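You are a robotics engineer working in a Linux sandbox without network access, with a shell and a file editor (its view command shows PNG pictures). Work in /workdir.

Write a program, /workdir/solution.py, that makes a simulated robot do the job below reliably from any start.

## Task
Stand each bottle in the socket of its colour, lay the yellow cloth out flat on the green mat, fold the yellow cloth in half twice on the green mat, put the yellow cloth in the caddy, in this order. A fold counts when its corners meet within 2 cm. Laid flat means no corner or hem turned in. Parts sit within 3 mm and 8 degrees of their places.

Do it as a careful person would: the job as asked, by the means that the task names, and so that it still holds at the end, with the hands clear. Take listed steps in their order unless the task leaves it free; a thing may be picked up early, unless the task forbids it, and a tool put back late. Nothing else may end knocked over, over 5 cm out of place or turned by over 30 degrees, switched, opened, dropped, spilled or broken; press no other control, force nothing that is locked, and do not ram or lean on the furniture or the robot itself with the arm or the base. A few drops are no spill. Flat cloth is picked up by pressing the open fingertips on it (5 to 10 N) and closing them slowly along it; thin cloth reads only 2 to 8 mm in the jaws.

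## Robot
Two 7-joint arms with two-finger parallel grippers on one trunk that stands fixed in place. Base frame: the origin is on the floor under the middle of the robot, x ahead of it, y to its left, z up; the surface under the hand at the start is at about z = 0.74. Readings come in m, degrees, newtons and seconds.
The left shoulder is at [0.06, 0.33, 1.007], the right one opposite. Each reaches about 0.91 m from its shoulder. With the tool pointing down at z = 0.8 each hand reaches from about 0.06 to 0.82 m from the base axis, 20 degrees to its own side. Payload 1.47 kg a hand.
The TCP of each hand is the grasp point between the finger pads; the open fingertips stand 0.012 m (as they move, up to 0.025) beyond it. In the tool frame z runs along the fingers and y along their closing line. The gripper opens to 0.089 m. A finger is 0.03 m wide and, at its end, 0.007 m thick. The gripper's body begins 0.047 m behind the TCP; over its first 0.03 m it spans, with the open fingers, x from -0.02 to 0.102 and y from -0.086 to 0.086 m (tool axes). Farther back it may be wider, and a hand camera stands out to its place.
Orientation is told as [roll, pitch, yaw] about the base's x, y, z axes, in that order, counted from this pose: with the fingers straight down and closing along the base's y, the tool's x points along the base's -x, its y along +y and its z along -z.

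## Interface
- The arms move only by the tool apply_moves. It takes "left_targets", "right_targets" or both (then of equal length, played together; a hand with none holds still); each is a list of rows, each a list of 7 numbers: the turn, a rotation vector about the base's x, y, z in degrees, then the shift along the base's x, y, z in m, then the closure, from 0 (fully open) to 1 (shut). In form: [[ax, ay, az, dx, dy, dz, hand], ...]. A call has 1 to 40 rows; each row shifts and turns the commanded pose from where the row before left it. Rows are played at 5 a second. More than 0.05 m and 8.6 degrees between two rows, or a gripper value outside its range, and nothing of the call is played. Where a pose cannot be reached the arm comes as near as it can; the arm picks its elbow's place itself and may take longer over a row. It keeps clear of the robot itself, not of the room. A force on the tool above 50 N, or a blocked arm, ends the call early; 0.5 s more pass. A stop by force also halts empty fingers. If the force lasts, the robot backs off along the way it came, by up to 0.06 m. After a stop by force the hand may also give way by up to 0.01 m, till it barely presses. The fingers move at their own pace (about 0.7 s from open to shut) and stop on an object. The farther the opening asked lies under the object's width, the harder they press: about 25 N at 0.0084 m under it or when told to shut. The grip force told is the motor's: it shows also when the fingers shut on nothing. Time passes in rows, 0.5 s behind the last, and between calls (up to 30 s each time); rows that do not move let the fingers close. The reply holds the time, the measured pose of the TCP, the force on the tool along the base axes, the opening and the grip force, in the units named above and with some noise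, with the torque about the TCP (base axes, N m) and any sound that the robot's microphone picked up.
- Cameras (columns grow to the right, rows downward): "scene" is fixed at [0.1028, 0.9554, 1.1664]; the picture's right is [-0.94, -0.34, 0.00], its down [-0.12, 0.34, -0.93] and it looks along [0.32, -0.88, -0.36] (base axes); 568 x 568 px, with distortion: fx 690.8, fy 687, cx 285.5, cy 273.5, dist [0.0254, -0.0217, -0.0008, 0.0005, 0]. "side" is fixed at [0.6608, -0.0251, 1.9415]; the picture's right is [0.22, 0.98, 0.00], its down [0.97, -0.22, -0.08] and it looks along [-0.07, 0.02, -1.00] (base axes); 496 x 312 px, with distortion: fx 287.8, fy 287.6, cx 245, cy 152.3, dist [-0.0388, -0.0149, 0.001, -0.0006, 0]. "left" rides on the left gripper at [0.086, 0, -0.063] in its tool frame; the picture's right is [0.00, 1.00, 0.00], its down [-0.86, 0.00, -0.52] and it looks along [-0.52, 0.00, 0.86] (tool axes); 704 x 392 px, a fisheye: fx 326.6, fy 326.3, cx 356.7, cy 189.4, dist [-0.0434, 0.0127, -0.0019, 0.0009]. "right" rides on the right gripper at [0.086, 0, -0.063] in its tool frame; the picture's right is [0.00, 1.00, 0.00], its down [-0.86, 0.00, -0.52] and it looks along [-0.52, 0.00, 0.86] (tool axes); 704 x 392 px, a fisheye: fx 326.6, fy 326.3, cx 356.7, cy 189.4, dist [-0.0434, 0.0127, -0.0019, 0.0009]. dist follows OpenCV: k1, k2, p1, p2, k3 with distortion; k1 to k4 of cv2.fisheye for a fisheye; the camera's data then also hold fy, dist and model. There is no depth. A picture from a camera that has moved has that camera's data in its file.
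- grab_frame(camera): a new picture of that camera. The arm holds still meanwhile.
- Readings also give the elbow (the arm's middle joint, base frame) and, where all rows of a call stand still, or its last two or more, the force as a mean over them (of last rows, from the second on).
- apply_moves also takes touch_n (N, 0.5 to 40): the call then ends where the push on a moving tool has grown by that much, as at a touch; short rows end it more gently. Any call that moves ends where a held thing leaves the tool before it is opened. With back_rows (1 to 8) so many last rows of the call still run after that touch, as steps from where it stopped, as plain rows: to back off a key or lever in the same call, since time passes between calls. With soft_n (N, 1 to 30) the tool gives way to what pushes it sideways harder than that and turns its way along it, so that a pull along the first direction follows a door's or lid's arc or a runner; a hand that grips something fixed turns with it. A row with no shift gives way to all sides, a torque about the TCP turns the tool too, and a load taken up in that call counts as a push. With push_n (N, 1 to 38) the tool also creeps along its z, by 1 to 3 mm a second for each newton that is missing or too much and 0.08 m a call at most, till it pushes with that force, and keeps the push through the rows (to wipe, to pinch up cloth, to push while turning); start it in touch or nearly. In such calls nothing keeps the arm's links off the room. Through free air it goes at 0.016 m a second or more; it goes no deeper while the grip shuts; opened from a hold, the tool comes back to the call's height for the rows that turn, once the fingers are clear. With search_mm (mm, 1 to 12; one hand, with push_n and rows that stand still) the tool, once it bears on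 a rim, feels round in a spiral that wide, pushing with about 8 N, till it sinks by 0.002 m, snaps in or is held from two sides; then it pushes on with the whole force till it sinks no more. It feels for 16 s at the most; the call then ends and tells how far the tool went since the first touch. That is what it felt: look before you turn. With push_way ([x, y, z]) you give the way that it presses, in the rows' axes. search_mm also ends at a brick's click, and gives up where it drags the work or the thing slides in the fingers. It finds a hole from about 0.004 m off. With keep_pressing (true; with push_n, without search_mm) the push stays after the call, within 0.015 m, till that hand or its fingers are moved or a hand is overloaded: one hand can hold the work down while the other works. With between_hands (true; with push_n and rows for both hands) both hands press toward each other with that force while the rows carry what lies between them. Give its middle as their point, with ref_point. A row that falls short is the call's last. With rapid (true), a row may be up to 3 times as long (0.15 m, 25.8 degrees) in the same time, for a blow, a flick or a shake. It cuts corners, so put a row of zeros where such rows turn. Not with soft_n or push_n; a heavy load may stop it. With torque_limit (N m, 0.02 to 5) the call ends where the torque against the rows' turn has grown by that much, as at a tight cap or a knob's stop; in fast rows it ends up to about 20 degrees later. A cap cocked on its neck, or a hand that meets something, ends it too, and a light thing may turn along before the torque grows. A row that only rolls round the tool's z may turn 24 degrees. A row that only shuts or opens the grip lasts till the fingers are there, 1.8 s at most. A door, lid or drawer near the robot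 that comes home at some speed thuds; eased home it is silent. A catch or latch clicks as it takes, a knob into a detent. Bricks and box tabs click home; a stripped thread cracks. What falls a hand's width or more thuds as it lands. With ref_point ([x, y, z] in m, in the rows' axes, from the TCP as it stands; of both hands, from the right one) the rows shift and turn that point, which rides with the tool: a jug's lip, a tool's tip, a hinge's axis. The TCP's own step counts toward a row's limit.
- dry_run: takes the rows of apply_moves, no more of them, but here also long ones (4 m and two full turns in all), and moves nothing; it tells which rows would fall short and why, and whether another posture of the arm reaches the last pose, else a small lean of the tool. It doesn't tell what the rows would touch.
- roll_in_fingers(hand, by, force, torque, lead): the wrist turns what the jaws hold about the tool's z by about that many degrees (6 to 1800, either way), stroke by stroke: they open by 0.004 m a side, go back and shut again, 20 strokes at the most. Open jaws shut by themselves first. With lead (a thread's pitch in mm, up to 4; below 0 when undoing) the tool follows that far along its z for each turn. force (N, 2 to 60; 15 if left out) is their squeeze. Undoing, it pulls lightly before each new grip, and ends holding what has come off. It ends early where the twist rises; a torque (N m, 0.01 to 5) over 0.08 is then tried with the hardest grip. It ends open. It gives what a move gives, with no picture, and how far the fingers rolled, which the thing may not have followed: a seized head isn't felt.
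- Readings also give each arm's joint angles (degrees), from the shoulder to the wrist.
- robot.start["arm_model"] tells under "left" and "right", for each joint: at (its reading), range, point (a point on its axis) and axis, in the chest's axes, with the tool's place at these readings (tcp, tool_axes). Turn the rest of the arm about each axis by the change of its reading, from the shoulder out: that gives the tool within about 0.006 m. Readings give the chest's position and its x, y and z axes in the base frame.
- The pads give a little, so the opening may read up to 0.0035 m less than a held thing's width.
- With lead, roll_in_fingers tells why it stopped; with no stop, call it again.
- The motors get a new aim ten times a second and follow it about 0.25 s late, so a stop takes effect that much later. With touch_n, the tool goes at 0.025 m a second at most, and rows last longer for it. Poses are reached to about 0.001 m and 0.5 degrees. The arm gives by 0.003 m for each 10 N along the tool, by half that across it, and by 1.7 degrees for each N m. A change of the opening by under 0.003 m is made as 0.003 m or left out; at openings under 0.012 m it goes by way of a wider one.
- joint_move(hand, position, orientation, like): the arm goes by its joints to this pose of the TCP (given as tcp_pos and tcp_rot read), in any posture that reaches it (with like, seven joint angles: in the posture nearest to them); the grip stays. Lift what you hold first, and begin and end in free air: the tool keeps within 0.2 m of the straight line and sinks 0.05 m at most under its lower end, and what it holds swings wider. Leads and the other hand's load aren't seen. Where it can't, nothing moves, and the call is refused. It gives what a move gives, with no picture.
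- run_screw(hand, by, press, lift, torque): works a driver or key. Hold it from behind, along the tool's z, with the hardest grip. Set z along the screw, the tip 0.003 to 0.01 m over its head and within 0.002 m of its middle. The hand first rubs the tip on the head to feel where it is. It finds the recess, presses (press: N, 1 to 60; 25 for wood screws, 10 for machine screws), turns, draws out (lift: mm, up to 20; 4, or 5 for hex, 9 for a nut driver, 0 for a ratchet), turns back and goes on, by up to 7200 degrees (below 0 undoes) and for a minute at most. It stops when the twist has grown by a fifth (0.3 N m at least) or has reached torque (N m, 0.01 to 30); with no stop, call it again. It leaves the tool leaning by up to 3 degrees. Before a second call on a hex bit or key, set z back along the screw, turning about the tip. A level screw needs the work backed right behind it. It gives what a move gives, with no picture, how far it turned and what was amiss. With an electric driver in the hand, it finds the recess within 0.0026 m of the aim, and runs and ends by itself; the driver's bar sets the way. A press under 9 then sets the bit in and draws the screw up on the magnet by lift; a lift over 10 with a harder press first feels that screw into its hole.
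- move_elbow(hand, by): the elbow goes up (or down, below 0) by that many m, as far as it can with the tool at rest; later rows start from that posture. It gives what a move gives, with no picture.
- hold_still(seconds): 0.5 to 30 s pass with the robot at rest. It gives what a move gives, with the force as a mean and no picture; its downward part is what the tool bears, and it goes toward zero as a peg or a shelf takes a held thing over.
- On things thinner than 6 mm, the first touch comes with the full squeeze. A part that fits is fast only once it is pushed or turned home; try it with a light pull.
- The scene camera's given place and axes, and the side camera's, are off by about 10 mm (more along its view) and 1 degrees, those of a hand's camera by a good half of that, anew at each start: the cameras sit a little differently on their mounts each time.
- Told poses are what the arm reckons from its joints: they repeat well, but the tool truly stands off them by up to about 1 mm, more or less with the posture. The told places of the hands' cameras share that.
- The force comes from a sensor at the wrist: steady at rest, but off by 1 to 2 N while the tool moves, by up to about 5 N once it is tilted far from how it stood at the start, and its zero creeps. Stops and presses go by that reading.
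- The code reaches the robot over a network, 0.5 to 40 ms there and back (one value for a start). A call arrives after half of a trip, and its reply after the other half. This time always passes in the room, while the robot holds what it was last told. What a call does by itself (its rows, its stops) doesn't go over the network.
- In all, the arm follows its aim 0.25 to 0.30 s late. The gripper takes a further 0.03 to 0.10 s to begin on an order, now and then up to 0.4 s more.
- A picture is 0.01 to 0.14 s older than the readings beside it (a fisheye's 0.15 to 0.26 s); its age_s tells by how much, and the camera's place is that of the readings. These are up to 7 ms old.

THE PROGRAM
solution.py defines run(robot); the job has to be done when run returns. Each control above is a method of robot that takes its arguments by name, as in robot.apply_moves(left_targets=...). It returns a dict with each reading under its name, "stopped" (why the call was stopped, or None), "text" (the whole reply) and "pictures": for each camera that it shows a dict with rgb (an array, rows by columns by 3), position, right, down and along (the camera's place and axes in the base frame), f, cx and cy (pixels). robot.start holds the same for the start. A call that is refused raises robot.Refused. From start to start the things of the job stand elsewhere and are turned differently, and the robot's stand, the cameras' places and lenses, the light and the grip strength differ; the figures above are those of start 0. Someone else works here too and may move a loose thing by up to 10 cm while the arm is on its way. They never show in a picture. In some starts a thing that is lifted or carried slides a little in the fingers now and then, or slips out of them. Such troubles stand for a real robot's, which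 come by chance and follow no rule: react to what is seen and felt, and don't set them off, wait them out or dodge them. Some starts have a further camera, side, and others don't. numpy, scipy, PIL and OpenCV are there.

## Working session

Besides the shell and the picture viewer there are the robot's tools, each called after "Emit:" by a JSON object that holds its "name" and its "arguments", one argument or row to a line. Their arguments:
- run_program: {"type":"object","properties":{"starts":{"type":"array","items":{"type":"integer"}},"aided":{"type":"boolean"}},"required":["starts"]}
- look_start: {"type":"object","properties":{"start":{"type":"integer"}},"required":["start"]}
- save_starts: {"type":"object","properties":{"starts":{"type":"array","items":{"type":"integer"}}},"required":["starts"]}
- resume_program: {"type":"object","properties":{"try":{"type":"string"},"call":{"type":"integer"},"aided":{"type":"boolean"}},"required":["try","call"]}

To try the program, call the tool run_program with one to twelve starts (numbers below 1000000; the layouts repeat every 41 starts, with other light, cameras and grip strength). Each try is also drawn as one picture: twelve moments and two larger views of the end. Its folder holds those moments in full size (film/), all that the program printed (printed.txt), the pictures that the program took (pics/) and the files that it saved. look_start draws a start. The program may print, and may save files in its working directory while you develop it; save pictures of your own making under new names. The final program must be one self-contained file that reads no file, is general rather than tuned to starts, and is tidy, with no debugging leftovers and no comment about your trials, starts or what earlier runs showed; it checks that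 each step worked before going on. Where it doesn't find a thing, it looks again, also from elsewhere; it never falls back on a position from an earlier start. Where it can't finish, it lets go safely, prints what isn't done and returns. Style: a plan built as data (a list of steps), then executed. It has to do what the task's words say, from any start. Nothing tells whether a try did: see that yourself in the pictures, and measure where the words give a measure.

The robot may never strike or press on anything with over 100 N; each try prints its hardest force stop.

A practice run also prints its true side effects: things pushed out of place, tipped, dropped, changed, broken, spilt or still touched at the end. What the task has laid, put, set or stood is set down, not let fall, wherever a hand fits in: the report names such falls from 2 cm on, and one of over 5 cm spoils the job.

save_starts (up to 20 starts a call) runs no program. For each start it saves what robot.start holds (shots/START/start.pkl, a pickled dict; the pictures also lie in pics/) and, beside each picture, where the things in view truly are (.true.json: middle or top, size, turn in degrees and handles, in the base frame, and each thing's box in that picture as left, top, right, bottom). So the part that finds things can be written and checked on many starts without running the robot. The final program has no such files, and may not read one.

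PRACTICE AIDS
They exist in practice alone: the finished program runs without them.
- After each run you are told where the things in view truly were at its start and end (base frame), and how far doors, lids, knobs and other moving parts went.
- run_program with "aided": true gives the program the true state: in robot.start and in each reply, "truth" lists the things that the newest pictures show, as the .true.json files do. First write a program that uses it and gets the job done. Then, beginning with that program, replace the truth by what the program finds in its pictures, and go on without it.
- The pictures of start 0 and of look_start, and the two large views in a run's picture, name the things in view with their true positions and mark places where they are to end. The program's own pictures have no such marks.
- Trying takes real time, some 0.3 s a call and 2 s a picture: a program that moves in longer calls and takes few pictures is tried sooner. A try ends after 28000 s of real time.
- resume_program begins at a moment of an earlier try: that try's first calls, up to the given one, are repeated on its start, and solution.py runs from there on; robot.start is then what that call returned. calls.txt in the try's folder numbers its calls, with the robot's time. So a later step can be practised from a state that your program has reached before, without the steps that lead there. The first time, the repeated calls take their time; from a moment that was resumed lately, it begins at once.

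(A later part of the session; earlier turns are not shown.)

```bash
cd /workdir/runs; for r in 101 109; do echo "== $r"; grep -B4 -A9 "g21\.[0-9].*left the tool" 055_start$r/log.txt | sed 's/ b\[.*p\[[^]]*\]//' | cut -c1-150 | head -32; done; grep -h "Trouble at 'stand" 055_*/log.txt | cut -c45-200 | sort | uniq -c
```

```text
== 101
   . n15 t44.5 r8 l[0.3591, 0.4605, 0.9799] y180 l[0.0, -0.0] F[0.4, -0.3, -0.1] g88.7 
   . n8 t46.7 r9 r[0.4253, -0.2144, 0.8849] y-225 l[-0.0, -0.0] F[-0.1, 0.2, 0.1] g58.3 
   . n10 t51.0 r3 r[0.4259, -0.2162, 0.793] y-225 l[-0.0, -0.0] F[0.2, -0.5, -0.1] g58.3 
   . n1 t52.8 r2 r[0.4253, -0.2155, 0.7933] y-225 l[0.0, 0.0] F[0.1, 0.0, 0.0] g42.4 
   . n3 t54.1 r1 r[0.4252, -0.215, 0.8279] y-225 l[0.0, -0.0] F[-0.4, -0.3, 0.5] g21.7  stopped in row 3 (right hand): the held thing left the tool; t
   . n1 t54.9 r1 r[0.425, -0.2153, 0.8314] y-225 l[0.0, 0.0] F[0.0, 0.0, -1.6] g21.7 
   . n11 t56.0 r1 r[0.4255, -0.215, 0.8277] y-225 l[0.0, 0.0] F[-0.9, 0.2, 0.5] g21.7 TOUCH
   . n3 t57.6 r2 r[0.4255, -0.215, 0.8277] y-225 l[0.0, 0.0] F[-0.1, -0.1, -0.1] g58.0 
   . n6 t59.4 r1 r[0.4253, -0.2152, 0.8852] y-225 l[0.0, 0.0] F[-0.2, -0.1, -0.1] g58.0 
# TROUBLE stand_bottle the red bottle slid in the fingers t59
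Trouble at 'stand each bottle in its socket': the red bottle slid in the fingers
   . n2 t60.5 r1 r[0.425, -0.2156, 0.9402] y-225 l[0.0, -0.0] F[-0.1, -0.2, -0.3] g58.0 
== stand_bottle call? 60.5
   . n4 t62.0 r1 r[0.425, -0.2157, 0.8848] y-225 l[-0.0, -0.0] F[-0.1, 0.2, -0.2] g58.0 
--
   . n7 t129.2 r2 r[0.4601, -0.1479, 0.8234] y-150 l[0.0, 0.0] F[0.2, -0.2, -0.9] g31.9 
   . n7 t131.2 r3 r[0.4721, -0.1781, 0.8243] y-150 l[-0.0, -0.0] F[-0.2, -0.1, -1.0] g31.9 
   . n7 t133.2 r2 r[0.4855, -0.2066, 0.8244] y-150 l[0.0, -0.0] F[-0.3, 0.1, -1.2] g31.9 
   . n7 t135.2 r3 r[0.4961, -0.2359, 0.8238] y-150 l[0.0, 0.0] F[-0.1, 0.1, -1.0] g31.9 
   . n7 t136.8 r2 r[0.5068, -0.2613, 0.8239] y-150 l[0.0, -0.0] F[-0.6, 0.7, 0.3] g21.3  stopped in row 7 (right hand): the held thing left the tool; 
   . n26 t142.7 r10 r[0.4621, -0.1471, 0.8287] y-150 l[1.0, -1.0] F[2.1, -4.3, -0.3] g22.0 
   . n11 t143.8 r2 r[0.462, -0.1476, 0.826] y-150 l[1.0, -1.0] F[0.5, -0.9, -1.5] g22.0 TOUCH
   . n3 t145.2 r2 r[0.4621, -0.1473, 0.8261] y-150 l[1.0, -1.0] F[-0.3, -0.1, -0.6] g46.7 
   . n5 t146.8 r2 r[0.4616, -0.1477, 0.8848] y-150 l[1.0, -1.0] F[0.1, 0.2, -0.5] g46.7 
# TROUBLE stand_bottle the white bottle slid in the fingers t146
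Trouble at 'stand each bottle in its socket': the white bottle slid in the fingers
   . n2 t147.9 r1 r[0.4618, -0.1474, 0.9403] y-150 l[1.0, -1.0] F[-0.3, -0.2, -0.1] g46.7 
   . n10 t150.5 r3 l[0.4498, 0.19, 1.0596] y180 l[22.0, 0.0] F[-1.2, 0.2, -1.1] g88.7 
   . n8 t153.4 r4 l[0.3599, 0.4613, 0.9799] y180 l[0.0, -0.0] F[-0.6, -0.1, -0.1] g88.7 
== 109
   . n13 t47.5 r3 r[0.4089, 0.0689, 0.8842] y-120 l[-0.0, -0.0] F[-0.2, 0.1, -0.2] g58.5 
   . n10 t51.8 r3 r[0.4094, 0.0679, 0.793] y-120 l[-0.0, -0.0] F[-0.2, 0.5, 0.2] g58.5 
   . n1 t53.3 r2 r[0.4097, 0.0677, 0.7931] y-120 l[-0.0, -0.0] F[0.2, 0.5, 0.0] g42.9 
   . n3 t54.4 r2 r[0.4086, 0.069, 0.8287] y-120 l[0.0, 0.0] F[0.2, 0.8, -0.4] g41.7 
   . n7 t54.8 r1 r[0.4085, 0.0696, 0.8285] y-120 l[0.0, 0.0] F[-1.1, -0.3, 1.0] g21.9  stopped in row 1 (right hand): the held thing left the tool; th
   . n1 t55.6 r1 r[0.4092, 0.0687, 0.8311] y-120 l[0.0, 0.0] F[0.0, 0.6, -1.5] g21.9 
   . n11 t56.7 r1 r[0.4094, 0.0691, 0.8286] y-120 l[0.0, 0.0] F[0.1, 0.4, 0.4] g21.9 TOUCH
   . n3 t58.0 r1 r[0.4094, 0.0691, 0.8287] y-120 l[0.0, 0.0] F[0.2, 0.2, 0.0] g57.9 
   . n5 t59.6 r2 r[0.409, 0.0688, 0.8846] y-120 l[-0.0, 0.0] F[0.2, 0.4, -0.3] g57.9 
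# TROUBLE stand_bottle the red bottle slid in the fingers t59
Trouble at 'stand each bottle in its socket': the red bottle slid in the fingers
   . n2 t60.6 r1 r[0.4091, 0.0688, 0.9399] y-120 l[-0.0, 0.0] F[0.3, 0.5, -0.1] g57.9 
== stand_bottle call? 60.6
   . n4 t62.1 r1 r[0.4083, 0.0677, 0.8853] y-120 l[0.0, -0.0] F[0.0, -0.1, -0.1] g57.9 
--
   . n11 t116.1 r4 r[0.4167, -0.0824, 0.7884] y-150 l[0.0, 0.0] F[0.1, 0.5, 0.0] g45.6 
   . n1 t117.5 r2 r[0.4167, -0.0825, 0.7884] y-150 l[0.0, 0.0] F[0.1, 0.3, 0.1] g32.1 
   . n3 t118.7 r2 r[0.4174, -0.0831, 0.8248] y-150 l[-0.0, -0.0] F[-0.2, 0.3, -0.5] g32.1 
   . n7 t120.7 r3 r[0.404, -0.0542, 0.8234] y-150 l[0.0, 0.0] F[0.2, 0.2, -0.6] g32.1 
   . n7 t122.1 r3 r[0.3937, -0.035, 0.8239] y-150 l[-0.0, -0.0] F[0.8, 0.1, -0.1] g21.3  stopped in row 5 (right hand): the held thing left the tool; 
   . n1 t122.9 r1 r[0.3946, -0.0341, 0.8276] y-150 l[-0.0, 0.0] F[0.4, 0.2, -1.0] g21.3 
   . n11 t124.1 r3 r[0.3943, -0.034, 0.8224] y-150 l[-0.0, 0.0] F[-0.3, 0.1, 0.9] g21.3 TOUCH
   . n3 t125.5 r3 r[0.3943, -0.0341, 0.8224] y-150 l[-0.0, 0.0] F[0.2, 0.4, 0.0] g47.1 
   . n7 t127.4 r2 r[0.3944, -0.0344, 0.8854] y-150 l[0.0, 0.0] F[0.3, 0.5, -0.2] g47.1 
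# TROUBLE stand_bottle the white bottle slid in the fingers t127
Trouble at 'stand each bottle in its socket': the white bottle slid in the fingers
   . n2 t128.4 r2 r[0.3949, -0.0347, 0.9397] y-150 l[0.0, 0.0] F[0.4, 0.3, -0.3] g47.1 
== stand_bottle call? 128.4
   . n4 t130.0 r3 r[0.3966, -0.0408, 0.8843] y-135 l[-0.0, -0.0] F[0.0, 0.3, 0.2] g47.1 
      1 : stopped in row 3 (right hand): it sank and bears again, or is held from two sides; the commanded pose is now the measured one
      2 : the blue bottle slid in the fingers
      2 : the green bottle slid in the fingers
      1 : the orange bottle slid in the fingers
      4 : the purple bottle slid in the fingers
      3 : the red bottle slid in the fingers
      2 : the white bottle slid in the fingers
```

```bash
cd /workdir/runs; grep -l "not where it was" */log.txt | head; grep -h -i "someone\|was moved" */report*.txt 2>/dev/null | head -3; ls 055_start117 | grep -v pkl; grep -n -B7 -A3 "force" 055_start117/log.txt | cut -c1-260 | head -30
```

```text
038_start107/log.txt
038_start110/log.txt
calls.txt
film
film.png
log.txt
pics
printed.txt
solution.py
```

```bash
cd /workdir/runs; for r in 055_start1{01,05,09,10,14,15,16,18}; do echo "== $r"; grep -v "stand_bottle" $r/printed.txt | cut -c3-110 | head -32; done | head -150
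```

```text
== 055_start101
look 46 make_room A0.31 |0.31 z 3 1 1 1 t407
look 48 spread(2?,3) A1.00 box 302 310 312 314 f9 |0.97 z 2 7 2 2 d 300 306 422 445 t450
look 50 draw_back A1.01 box 304 306 314 318 f9 |0.98 z 2 8 2 2 d 307 308 427 448 t472
look 52 iron A1.02 box 309 311 313 315 f4 |1.00 z 2 7 2 2 d 311 311 438 448 t490
look 54 flatten A1.02 box 309 310 315 316 f5 |1.00 z 2 7 2 2 d 311 311 438 448 t491
TROUBLE flatten the fingers missed the cloth t510
look 56 spread(2,3) A1.01 box 308 311 312 314 f15 |1.00 z 2 7 1 10 d 303 305 420 450 t523
look 58 draw_back A1.02 box 307 309 315 316 f15 |1.00 z 2 7 1 11 d 303 307 423 450 t537
look 60 iron A1.02 box 306 312 312 315 f6 |0.99 z 2 7 1 12 d 306 307 429 448 t559
look 62 fold_first A0.52 box 155 159 313 319 f9 |0.52 z 18 9 1 1 d 9 18 t594
look 64 fold_second A0.26 box 156 157 162 163 f11 |0.27 z 22 1 1 12 d 28 xy 19 t632
look 68 put_caddy_back A0.26 box 155 157 162 162 f11 |0.27 z 22 1 1 12 d 28 xy 19 t660
look 70 stow A0.29 box 109 179 193 241 f39 |0.26 z 10 5 5 1 d 136 xy 136 t697
TROUBLE shake_out an arm fell short of its way t705
TROUBLE unfold an arm fell short of its way t705
TROUBLE flatten an arm fell short of its way t705
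look 72 shake_out A0.26 |0.26 z 10 5 5 1 t709
t done: lay the cloth out flat
t done: fold the cloth in half
t done: fold the cloth in half again
t done: put the caddy back in its place
t done: put the cloth in the caddy
real 1330
== 055_start105
TROUBLE survey a bottle is not to be seen ['red', 'white', 'blue', 'orange', 'green']
TROUBLE survey a bottle is not to be seen ['red', 'white', 'blue', 'orange', 'green']
TROUBLE survey a bottle is not to be seen ['red', 'white', 'blue', 'orange', 'green']
TROUBLE survey a bottle is not to be seen ['red', 'white', 'blue', 'orange', 'green']
t done: stand each bottle in its socket
t done: make room for the cloth
t done: lay the cloth out flat
t done: fold the cloth in half
t done: fold the cloth in half again
t done: put the caddy back in its place
t done: put the cloth in the caddy
real 370
== 055_start109
look 30 make_room A0.32 |0.32 z 1 1 1 1 t276
look 32 spread(3,2) A1.02 box 310 311 312 316 f24 |0.98 z 1 3 3 22 d 286 293 398 445 t321
look 36+ draw_back A1.03 box 310 312 314 318 f23 |0.99 z 1 3 1 22 d 288 295 401 449 t337
look 38 iron A1.03 box 312 314 314 320 f22 |1.00 z 1 3 1 24 d 296 300 412 449 t361
look 40 iron A1.04 box 314 315 316 318 f12 |1.00 z 1 3 1 25 d 303 306 424 448 t382
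look 42 spread(2,1) A1.02 box 310 311 312 318 f14 |0.98 z 1 1 2 24 d 292 301 409 442 t420
look 46+ draw_back A1.04 box 313 314 314 319 f10 |1.00 z 1 1 2 19 d 296 305 419 444 t437
look 48 fold_first A0.53 box 158 159 318 318 f7 |0.53 z 11 7 10 21 d 11 17 t469
look 50 fold_second A0.26 box 154 159 163 164 f12 |0.26 z 9 12 1 1 d 107 xy 107 t510
TROUBLE survey a bottle is not to be seen ['red', 'purple', 'blue', 'orange', 'green']
look 70 put_caddy_back A0.26 box 154 160 162 163 f13 |0.26 z 9 12 1 1 d 107 xy 107 t631
look 72 stow A0.28 box 157 162 164 165 f12 |0.26 z 5 5 18 31 d 59 xy 53 t662
real 1320
== 055_start110
look 24 spread(2,3) A0.99 box 297 310 315 316 f29 |0.96 z 1 12 1 3 d 260 274 363 440 t261
look 28+ draw_back A1.02 box 311 312 314 315 f21 |1.00 z 1 11 1 1 d 284 287 394 445 t277
look 30 iron A1.04 box 310 314 317 318 f19 |0.99 z 1 11 1 1 d 287 292 401 443 t299
look 32 iron A1.03 box 310 314 314 318 f18 |0.99 z 1 11 1 1 d 286 288 396 445 t320
look 34 spread(1,0) A1.02 box 309 311 313 318 f21 |0.97 z 14 6 10 18 d 275 291 400 431 t358
look 36 draw_back A1.04 box 315 316 316 316 f20 |0.98 z 11 6 9 16 d 283 292 404 438 t372
look 38 iron A1.05 box 315 315 317 317 f9 |0.99 z 10 6 9 22 d 292 298 418 437 t394
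look 40 iron A1.05 box 315 316 317 317 f7 |1.00 z 10 6 9 19 d 303 306 433 436 t414
t done: lay the cloth out flat
t done: fold the cloth in half
t done: fold the cloth in half again
t done: put the caddy back in its place
t done: put the cloth in the caddy
real 793
== 055_start114
look 26 make_room A0.30 |0.31 z 3 1 1 1 t264
look 28 spread(2,3) A1.01 box 308 310 310 317 f11 |0.98 z 2 1 1 1 d 295 300 421 438 t312
look 30 draw_back A1.03 box 312 312 314 316 f8 |0.99 z 2 1 1 1 d 305 307 431 443 t327
look 32 fold_first A0.53 box 158 158 314 322 f7 |0.52 z 6 9 9 1 d 5 10 t365
look 34 fold_second A0.24 box 147 155 161 161 f14 |0.25 z 3 1 1 4 d 147 xy 147 t404
look 38 put_caddy_back A0.24 box 146 154 161 162 f13 |0.25 z 3 1 1 4 d 147 xy 147 t438
look 40 stow A0.26 box 80 152 220 225 f63 |0.26 z 5 11 5 5 d 133 xy 133 t474
real 976
== 055_start115
look 26 make_room A0.30 |0.31 z 1 1 1 1 t263
look 28 spread(3,2) A0.97 box 298 305 308 316 f30 |0.94 z 1 3 21 20 d 260 274 388 421 t324
look 30 draw_back A1.03 box 312 314 314 315 f25 |0.99 z 1 3 11 21 d 284 296 409 441 t347
look 32 iron A1.04 box 313 314 314 315 f9 |1.00 z 1 3 9 17 d 305 308 427 450 t380
look 34 fold_first A0.53 box 158 160 315 320 f4 |0.53 z 3 5 1 1 d 9 9 t428
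look 36 fold_second A0.27 box 156 156 164 166 f11 |0.27 z 1 15 6 9 d 17 xy 15 t465
look 40 put_caddy_back A0.27 box 156 157 163 167 f12 |0.27 z 1 15 6 9 d 17 xy 15 t494
look 42 stow A0.30 box 123 147 219 247 f40 |0.31 z 5 5 9 3 d 128 xy 128 t525
look 46 make_room A0.34 |0.31 z 5 5 8 6 t552
look 48 shake_out A0.35 |0.35 z 2 20 7 5 t581
look 50 spread(0?,2?) A0.55 |0.54 z 2 7 5 1 t628
look 52 spread(0,1) A0.94 box 290 293 307 323 f33 |0.91 z 25 14 1 1 d 257 275 366 423 t683
look 54 draw_back A1.00 box 305 307 316 316 f30 |0.96 z 3 14 1 1 d 272 282 379 447 t703
look 56 iron A1.03 box 311 312 314 317 f16 |0.98 z 3 16 1 1 d 298 306 422 445 t737
t done: lay the cloth out flat
t done: fold the cloth in half
t done: fold the cloth in half again
t done: put the caddy back in its place
t done: put the cloth in the caddy
real 1477
== 055_start116
TROUBLE flatten the cloth slipped from the fingers t273
look 24 spread(2,0) A0.56 |0.55 z 24 1 1 1 t281
look 26 spread(2,1) A1.01 box 311 312 312 313 f15 |0.97 z 1 18 15 1 d 292 293 413 436 t319
look 30+ draw_back A1.03 box 311 313 315 318 f16 |0.98 z 1 18 17 1 d 292 298 415 440 t337
look 32 iron A1.03 box 312 314 315 315 f6 |1.00 z 1 15 16 1 d 306 306 436 438 t358
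look 34 fold_first A0.53 box 158 159 314 320 f7 |0.51 z 2 1 1 3 d 2 7 t388
look 36 fold_second A0.29 box 144 168 186 206 f47 |0.30 z 2 1 9 1 d 103 xy 103 t423
TROUBLE shake_out the cloth slipped from the fingers t438
TROUBLE unfold the cloth slipped from the fingers t438
TROUBLE flatten the cloth slipped from the fingers t438
look 38 shake_out A0.29 |0.30 z 1 1 10 1 t445
look 40 spread(3?,2?) A0.34 |0.34 z 1 1 7 6 t480
look 42 spread(0,3?) A0.71 |0.68 z 15 10 29 5 t526
TROUBLE flatten the cloth slipped from the fingers t551
look 44 spread(0,3) A0.33 |0.34 z 1 3 1 15 t570
t done: lay the cloth out flat
t done: fold the cloth in half
t done: fold the cloth in half again
t done: put the caddy back in its place
t done: put the cloth in the caddy
real 1359
== 055_start118
look 26 make_room A0.32 |0.32 z 1 1 1 1 t258
look 28 spread(3,2) A1.01 box 304 312 313 317 f21 |0.98 z 1 3 1 22 d 289 291 401 447 t305
look 30 draw_back A1.03 box 310 312 317 318 f23 |1.00 z 1 3 1 22 d 292 299 408 449 t320
look 32 iron A1.04 box 313 314 316 318 f16 |1.00 z 1 3 1 24 d 300 306 420 449 t343
look 34 iron A1.04 box 312 315 317 317 f4 |1.00 z 1 3 1 17 d 310 312 434 449 t364
look 36 spread(3,2) A1.02 box 311 314 314 315 f15 |0.99 z 1 3 3 25 d 296 297 422 436 t402
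look 38 draw_back A1.03 box 311 314 316 317 f15 |0.99 z 1 3 1 25 d 298 303 424 440 t417
look 40 iron A1.04 box 314 315 315 315 f5 |1.00 z 1 3 1 21 d 311 311 433 451 t453
look 42 fold_first A0.54 box 159 159 317 323 f4 |0.53 z 1 7 7 1 d 5 8 t495
look 44 fold_second A0.30 box 157 161 172 184 f10 |0.30 z 2 7 8 1 d 47 xy 47 t528
look 46 shake_out A0.41 |0.41 z 4 2 6 1 t557
t done: lay the cloth out flat
t done: fold the cloth in half
t done: fold the cloth in half again
t done: put the caddy back in its place
t done: put the cloth in the caddy
real 1166
```

```bash
cd /workdir/runs; grep -n -i -B6 -A2 "blocked\|met some\|stopped in row.*arm" 055_start117/log.txt | cut -c1-250 | head -24; cut -c1-110 055_start117/printed.txt | head -24; grep -B3 -A1 "not where" 038_start107/log.txt | cut -c1-160 | head
```

```text
213-   . n5 t455.3 r5 l[0.5164, 0.4398, 0.844] y90 l[-40.0, -0.0] F[0.8, -1.5, 1.0] g24.5 b[0.29 1.19] p[0.29 1.19] r[0.5105, 0.1609, 0.8406] y-90 l[-25.0, 17.0] F[0.2, -0.6, -1.0] g24.5 b[-0.27  1.01] p[-0.26  1.  ] 
214-   . n3 t456.4 r1 l[0.5161, 0.4396, 0.9405] y90 l[-40.0, -0.0] F[0.8, -1.3, 0.7] g24.5 b[0.29 1.21] p[0.29 1.2 ] r[0.5101, 0.1604, 0.9398] y-90 l[-22.0, 20.0] F[0.3, -0.6, -1.1] g24.5 b[-0.27  1.05] p[-0.27  1.05] 
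215-   . n17 t460.4 r4 l[0.4066, 0.4801, 1.0597] y180 l[22.0, -0.0] F[0.3, 0.5, 0.2] g15.7 b[0.18 1.27] p[0.18 1.27] r[0.4059, 0.1406, 1.0596] y-180 l[22.0, 0.0] F[0.3, -0.5, 0.9] g15.1 b[-0.29  1.26] p[-0.29  1.26] 
216-# look 36 fold_first A0.53 box 157 160 316 318 f5 |0.52 z 7 1 1 7 d 6 6 t460
217-== fold_second call? 460.4
218-   . tuck right [18.0, 15.0, 50.0, 89.0, -33.0, 74.0, 74.0] [6.0, 22.0, 70.0, 88.0, -43.0, 79.0, 80.0] [[0.18, -0.27, 1.27], [0.27, -0.29, 1.24]] t462.0 r2 
219:   . n13 t464.7 r3 r[0.3548, -0.0111, 1.0395] y-180 l[15.0, 1.0] F[-0.1, -0.7, 0.8] g54.4 b[-0.45  1.23] p[-0.64  1.07]  the right forearm leant on something, up to 48 N stopped in row 7 (right hand): the arm was blocked (forearm on something out
220:# TROUBLE fold_second stopped in row 7 (right hand): the arm was blocked (forearm on somethi t464
221:Trouble at 'fold the cloth in half again': stopped in row 7 (right hand): the arm was blocked (forearm on something outside); the commanded pose is now the measured one
222:   . tuck right [-58.0, 34.0, 128.0, 120.0, -41.0, 80.0, 80.0] [-48.0, 40.0, 125.0, 117.0, -47.0, 86.0, 84.0] [[0.2, -0.42, 1.25], [0.28, -0.43, 1.2]] t466.8 r2 stopped (right hand): the arm was blocked; the commanded pose is now the measured one
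223-   . n7 t468.7 r2 l[0.4204, 0.4764, 1.0595] y180 l[22.0, -0.0] F[0.2, 0.2, -0.1] g15.7 b[0.19 1.28] p[0.19 1.28] r[0.4171, 0.1445, 1.071] y-179 l[23.0, 1.0] F[0.3, -0.2, 0.9] g14.0 b[-0.28  1.21] p[-0.28  1.22] 
224-# look 38 fold_second A0.53 box 158 160 315 317 f7 |0.52 z 7 1 1 7 d 314 xy 314 t468
# look 22 stand_bottle A0.32 |0.32 z 1 1 1 1 t236
# TROUBLE flatten the fingers missed the cloth t253
# look 24 spread(2,0) A0.36 |0.36 z 1 1 4 1 t269
# look 26 spread(2,0) A0.52 |0.51 z 1 1 15 1 t315
# look 28 spread(2,1) A0.98 box 297 302 311 319 f20 |0.94 z 1 22 15 1 d 280 287 397 432 t356
# look 30 draw_back A1.01 box 305 313 313 315 f21 |0.98 z 1 22 17 1 d 282 293 404 438 t372
# look 32 iron A1.01 box 308 309 312 317 f14 |0.98 z 1 23 16 1 d 290 296 414 437 t397
# look 34 iron A1.03 box 307 315 316 318 f10 |0.99 z 1 17 16 1 d 302 307 437 438 t427
# look 36 fold_first A0.53 box 157 160 316 318 f5 |0.52 z 7 1 1 7 d 6 6 t460
# TROUBLE fold_second stopped in row 7 (right hand): the arm was blocked (forearm on somethi t464
# look 38 fold_second A0.53 box 158 160 315 317 f7 |0.52 z 7 1 1 7 d 314 xy 314 t468
# look 40 fold_second A0.28 box 159 159 164 168 f10 |0.27 z 9 7 2 1 d 16 xy 16 t504
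# TROUBLE stow the cloth slipped from the fingers t517
# look 42 stow A0.28 box 157 159 165 166 f10 |0.28 z 9 7 2 1 d 16 xy 16 t523
Not done: put the cloth in the caddy
# real 1111
   . n14 t121.5 r4 l[0.5603, 0.0366, 0.8842] y150 l[0.0, 0.0] F[0.3, -0.1, -0.1] g60.8 b[0.26 1.27] 
hover blue left [0.5611 0.0369] [0. 0.] 0.0
# blu l
# TROUBLE the blue bottle is not where it was
# t 122 real 222
```

```bash
cd /workdir/runs; grep -A9 "== fold_second" 055_start115/log.txt | sed 's/ b\[[^]]*\] p\[[^]]*\]//g' | cut -c1-200; grep -B2 -A3 "it sank" 055_start119/log.txt | sed 's/ b\[[^]]*\] p\[[^]]*\]//g' | cut -c1-220 | head -8; cat ../dev/mock.py | head -60
```

```text
== fold_second call? 428.9
   . n13 t433.1 r4 r[0.2713, -0.3199, 1.0002] y-180 l[-0.0, -0.0] F[-0.7, 0.2, 0.1] g88.7 
   . n7 t435.1 r2 l[0.4838, 0.3108, 0.8848] y180 l[-0.0, 0.0] F[-0.3, 0.0, 0.2] g57.6 
   . n4 t436.4 r1 l[0.4825, 0.3106, 0.7538] y180 l[-0.0, -0.0] F[-0.3, 0.0, -0.1] g57.6 
   . n3 t437.6 r3 l[0.4838, 0.3102, 0.7432] y180 l[0.0, 0.0] F[-0.3, -0.2, -0.2] g57.6 
   . n3 t438.8 r4 l[0.4851, 0.3099, 0.7382] y180 l[0.0, 0.0] F[-2.5, 0.4, 10.0] g58.5 
   . n12 t446.7 r37 l[0.486, 0.309, 0.7419] y180 l[0.0, 0.0] F[-0.5, 0.2, 8.2] g6.8 
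   . n11 t449.5 r15 l[0.4811, 0.3106, 0.9563] y180 l[38.0, -0.0] F[-0.2, 0.0, -1.0] g6.5 
   . n38 t457.6 r38 l[0.5431, 0.3476, 0.76] y103 l[-30.0, -40.0] F[-0.5, 0.1, 0.0] g6.0 
   . n2 t458.6 r4 l[0.5311, 0.3476, 0.7688] y103 l[-30.0, -40.0] F[-0.1, 0.2, 0.1] g29.9 
   . n7 t230.5 r3 r[0.57, -0.1115, 0.8217] y-135 l[0.0, 0.0] F[0.4, 0.0, -1.1] g40.9 
   . n10 t232.1 r3 r[0.5701, -0.1119, 0.8096] y-135 l[0.0, -0.0] F[-0.1, -2.1, -0.4] g40.9 TOUCH
   . n3 t240.3 r15 r[0.5677, -0.1145, 0.7871] y-133 l[1.0, 1.0] F[0.3, -1.3, 0.3] g40.9  the right tool went since the first touch: [-0.0027, -0.0026, 0.0005] stopped in row 3 (right hand): it sank and bears again, or is
# TROUBLE stand_bottle stopped in row 3 (right hand): it sank and bears again, or is held fro t240
Trouble at 'stand each bottle in its socket': stopped in row 3 (right hand): it sank and bears again, or is held from two sides; the commanded pose is now the measured one
   . n4 t241.3 r2 r[0.568, -0.1142, 0.7869] y-133 l[1.0, 1.0] F[1.6, -0.7, -1.0] g40.9 TOUCH
   . n2 t242.4 r1 r[0.568, -0.1142, 0.7869] y-133 l[1.0, 1.0] F[0.5, -0.2, 0.1] g60.8 
   . n4 t243.8 r1 r[0.5677, -0.1146, 0.9396] y-133 l[1.0, 1.0] F[0.6, -0.5, -0.5] g60.8 
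# a kinematic stand-in for the robot, to try the ways of the hands without the simulator
import sys,pickle,glob; sys.path.insert(0,'/workdir/dev')
from off import *
class Mock:
    class Refused(Exception): pass
    def __init__(self,state=None):
        self.start=pickle.load(open(sorted(glob.glob('/workdir/shots/*/start.pkl'))[0],'rb'))
        if state: self.start={**self.start,**state}
        self.s={k:v for k,v in self.start.items()}; self.ch={h:Chain(h,self.start['arm_model'][h],self.start['chest position']) for h in HANDS}
        self.q={h:np.array(self.start[h+'_joint angles']) for h in HANDS}; self.out=0; self.calls=0; self.tucks=0; self.rows=0
        for h in HANDS: self.put(h)
    def put(self,h):
        tcp,ax,_,el=self.ch[h].solve(self.q[h]); self.s[h+'_tcp_pos']=tcp.tolist(); self.s[h+'_tcp_rot']=Rotation.from_matrix(ax@FINGERS_DOWN).as_euler('xyz',degrees=True).tolist(); self.s[h+'_joint angles']=self.q[h].tolist()
        if h=='right': self.out=max(self.out,-el[:,1].min())
    def apply_moves(self,**k):
        self.calls+=1
        for h in HANDS:
            for r in k.get(h+'_targets',[]):
                assert norm(np.array(r[3:6]))<=0.05 and norm(np.array(r[:3]))<=8.6,r
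                tcp,ax=self.ch[h].solve(self.q[h])[:2]; tcp=tcp+r[3:6]; ax=Rotation.from_rotvec(r[:3],degrees=True).as_matrix()@ax
                for _ in range(2): self.q[h]=self.ch[h].track(self.q[h],tcp,ax)
                self.put(h); self.s[h+'_finger_gap']=max((1-r[6])*OPEN,0.002); self.rows+=1
        self.s['stopped']=None; self.s['text']=''; return dict(self.s)
    def joint_move(self,hand,position,orientation,like):
        self.tucks+=1; self.q[hand]=np.array(like); self.put(hand); return dict(self.s)
    def grab_frame(self,camera):
        if camera=='scene': return {}
        d=self.frames.pop(0)
        return dict(pictures={camera:d['picture']},truth=d['truth'])
```

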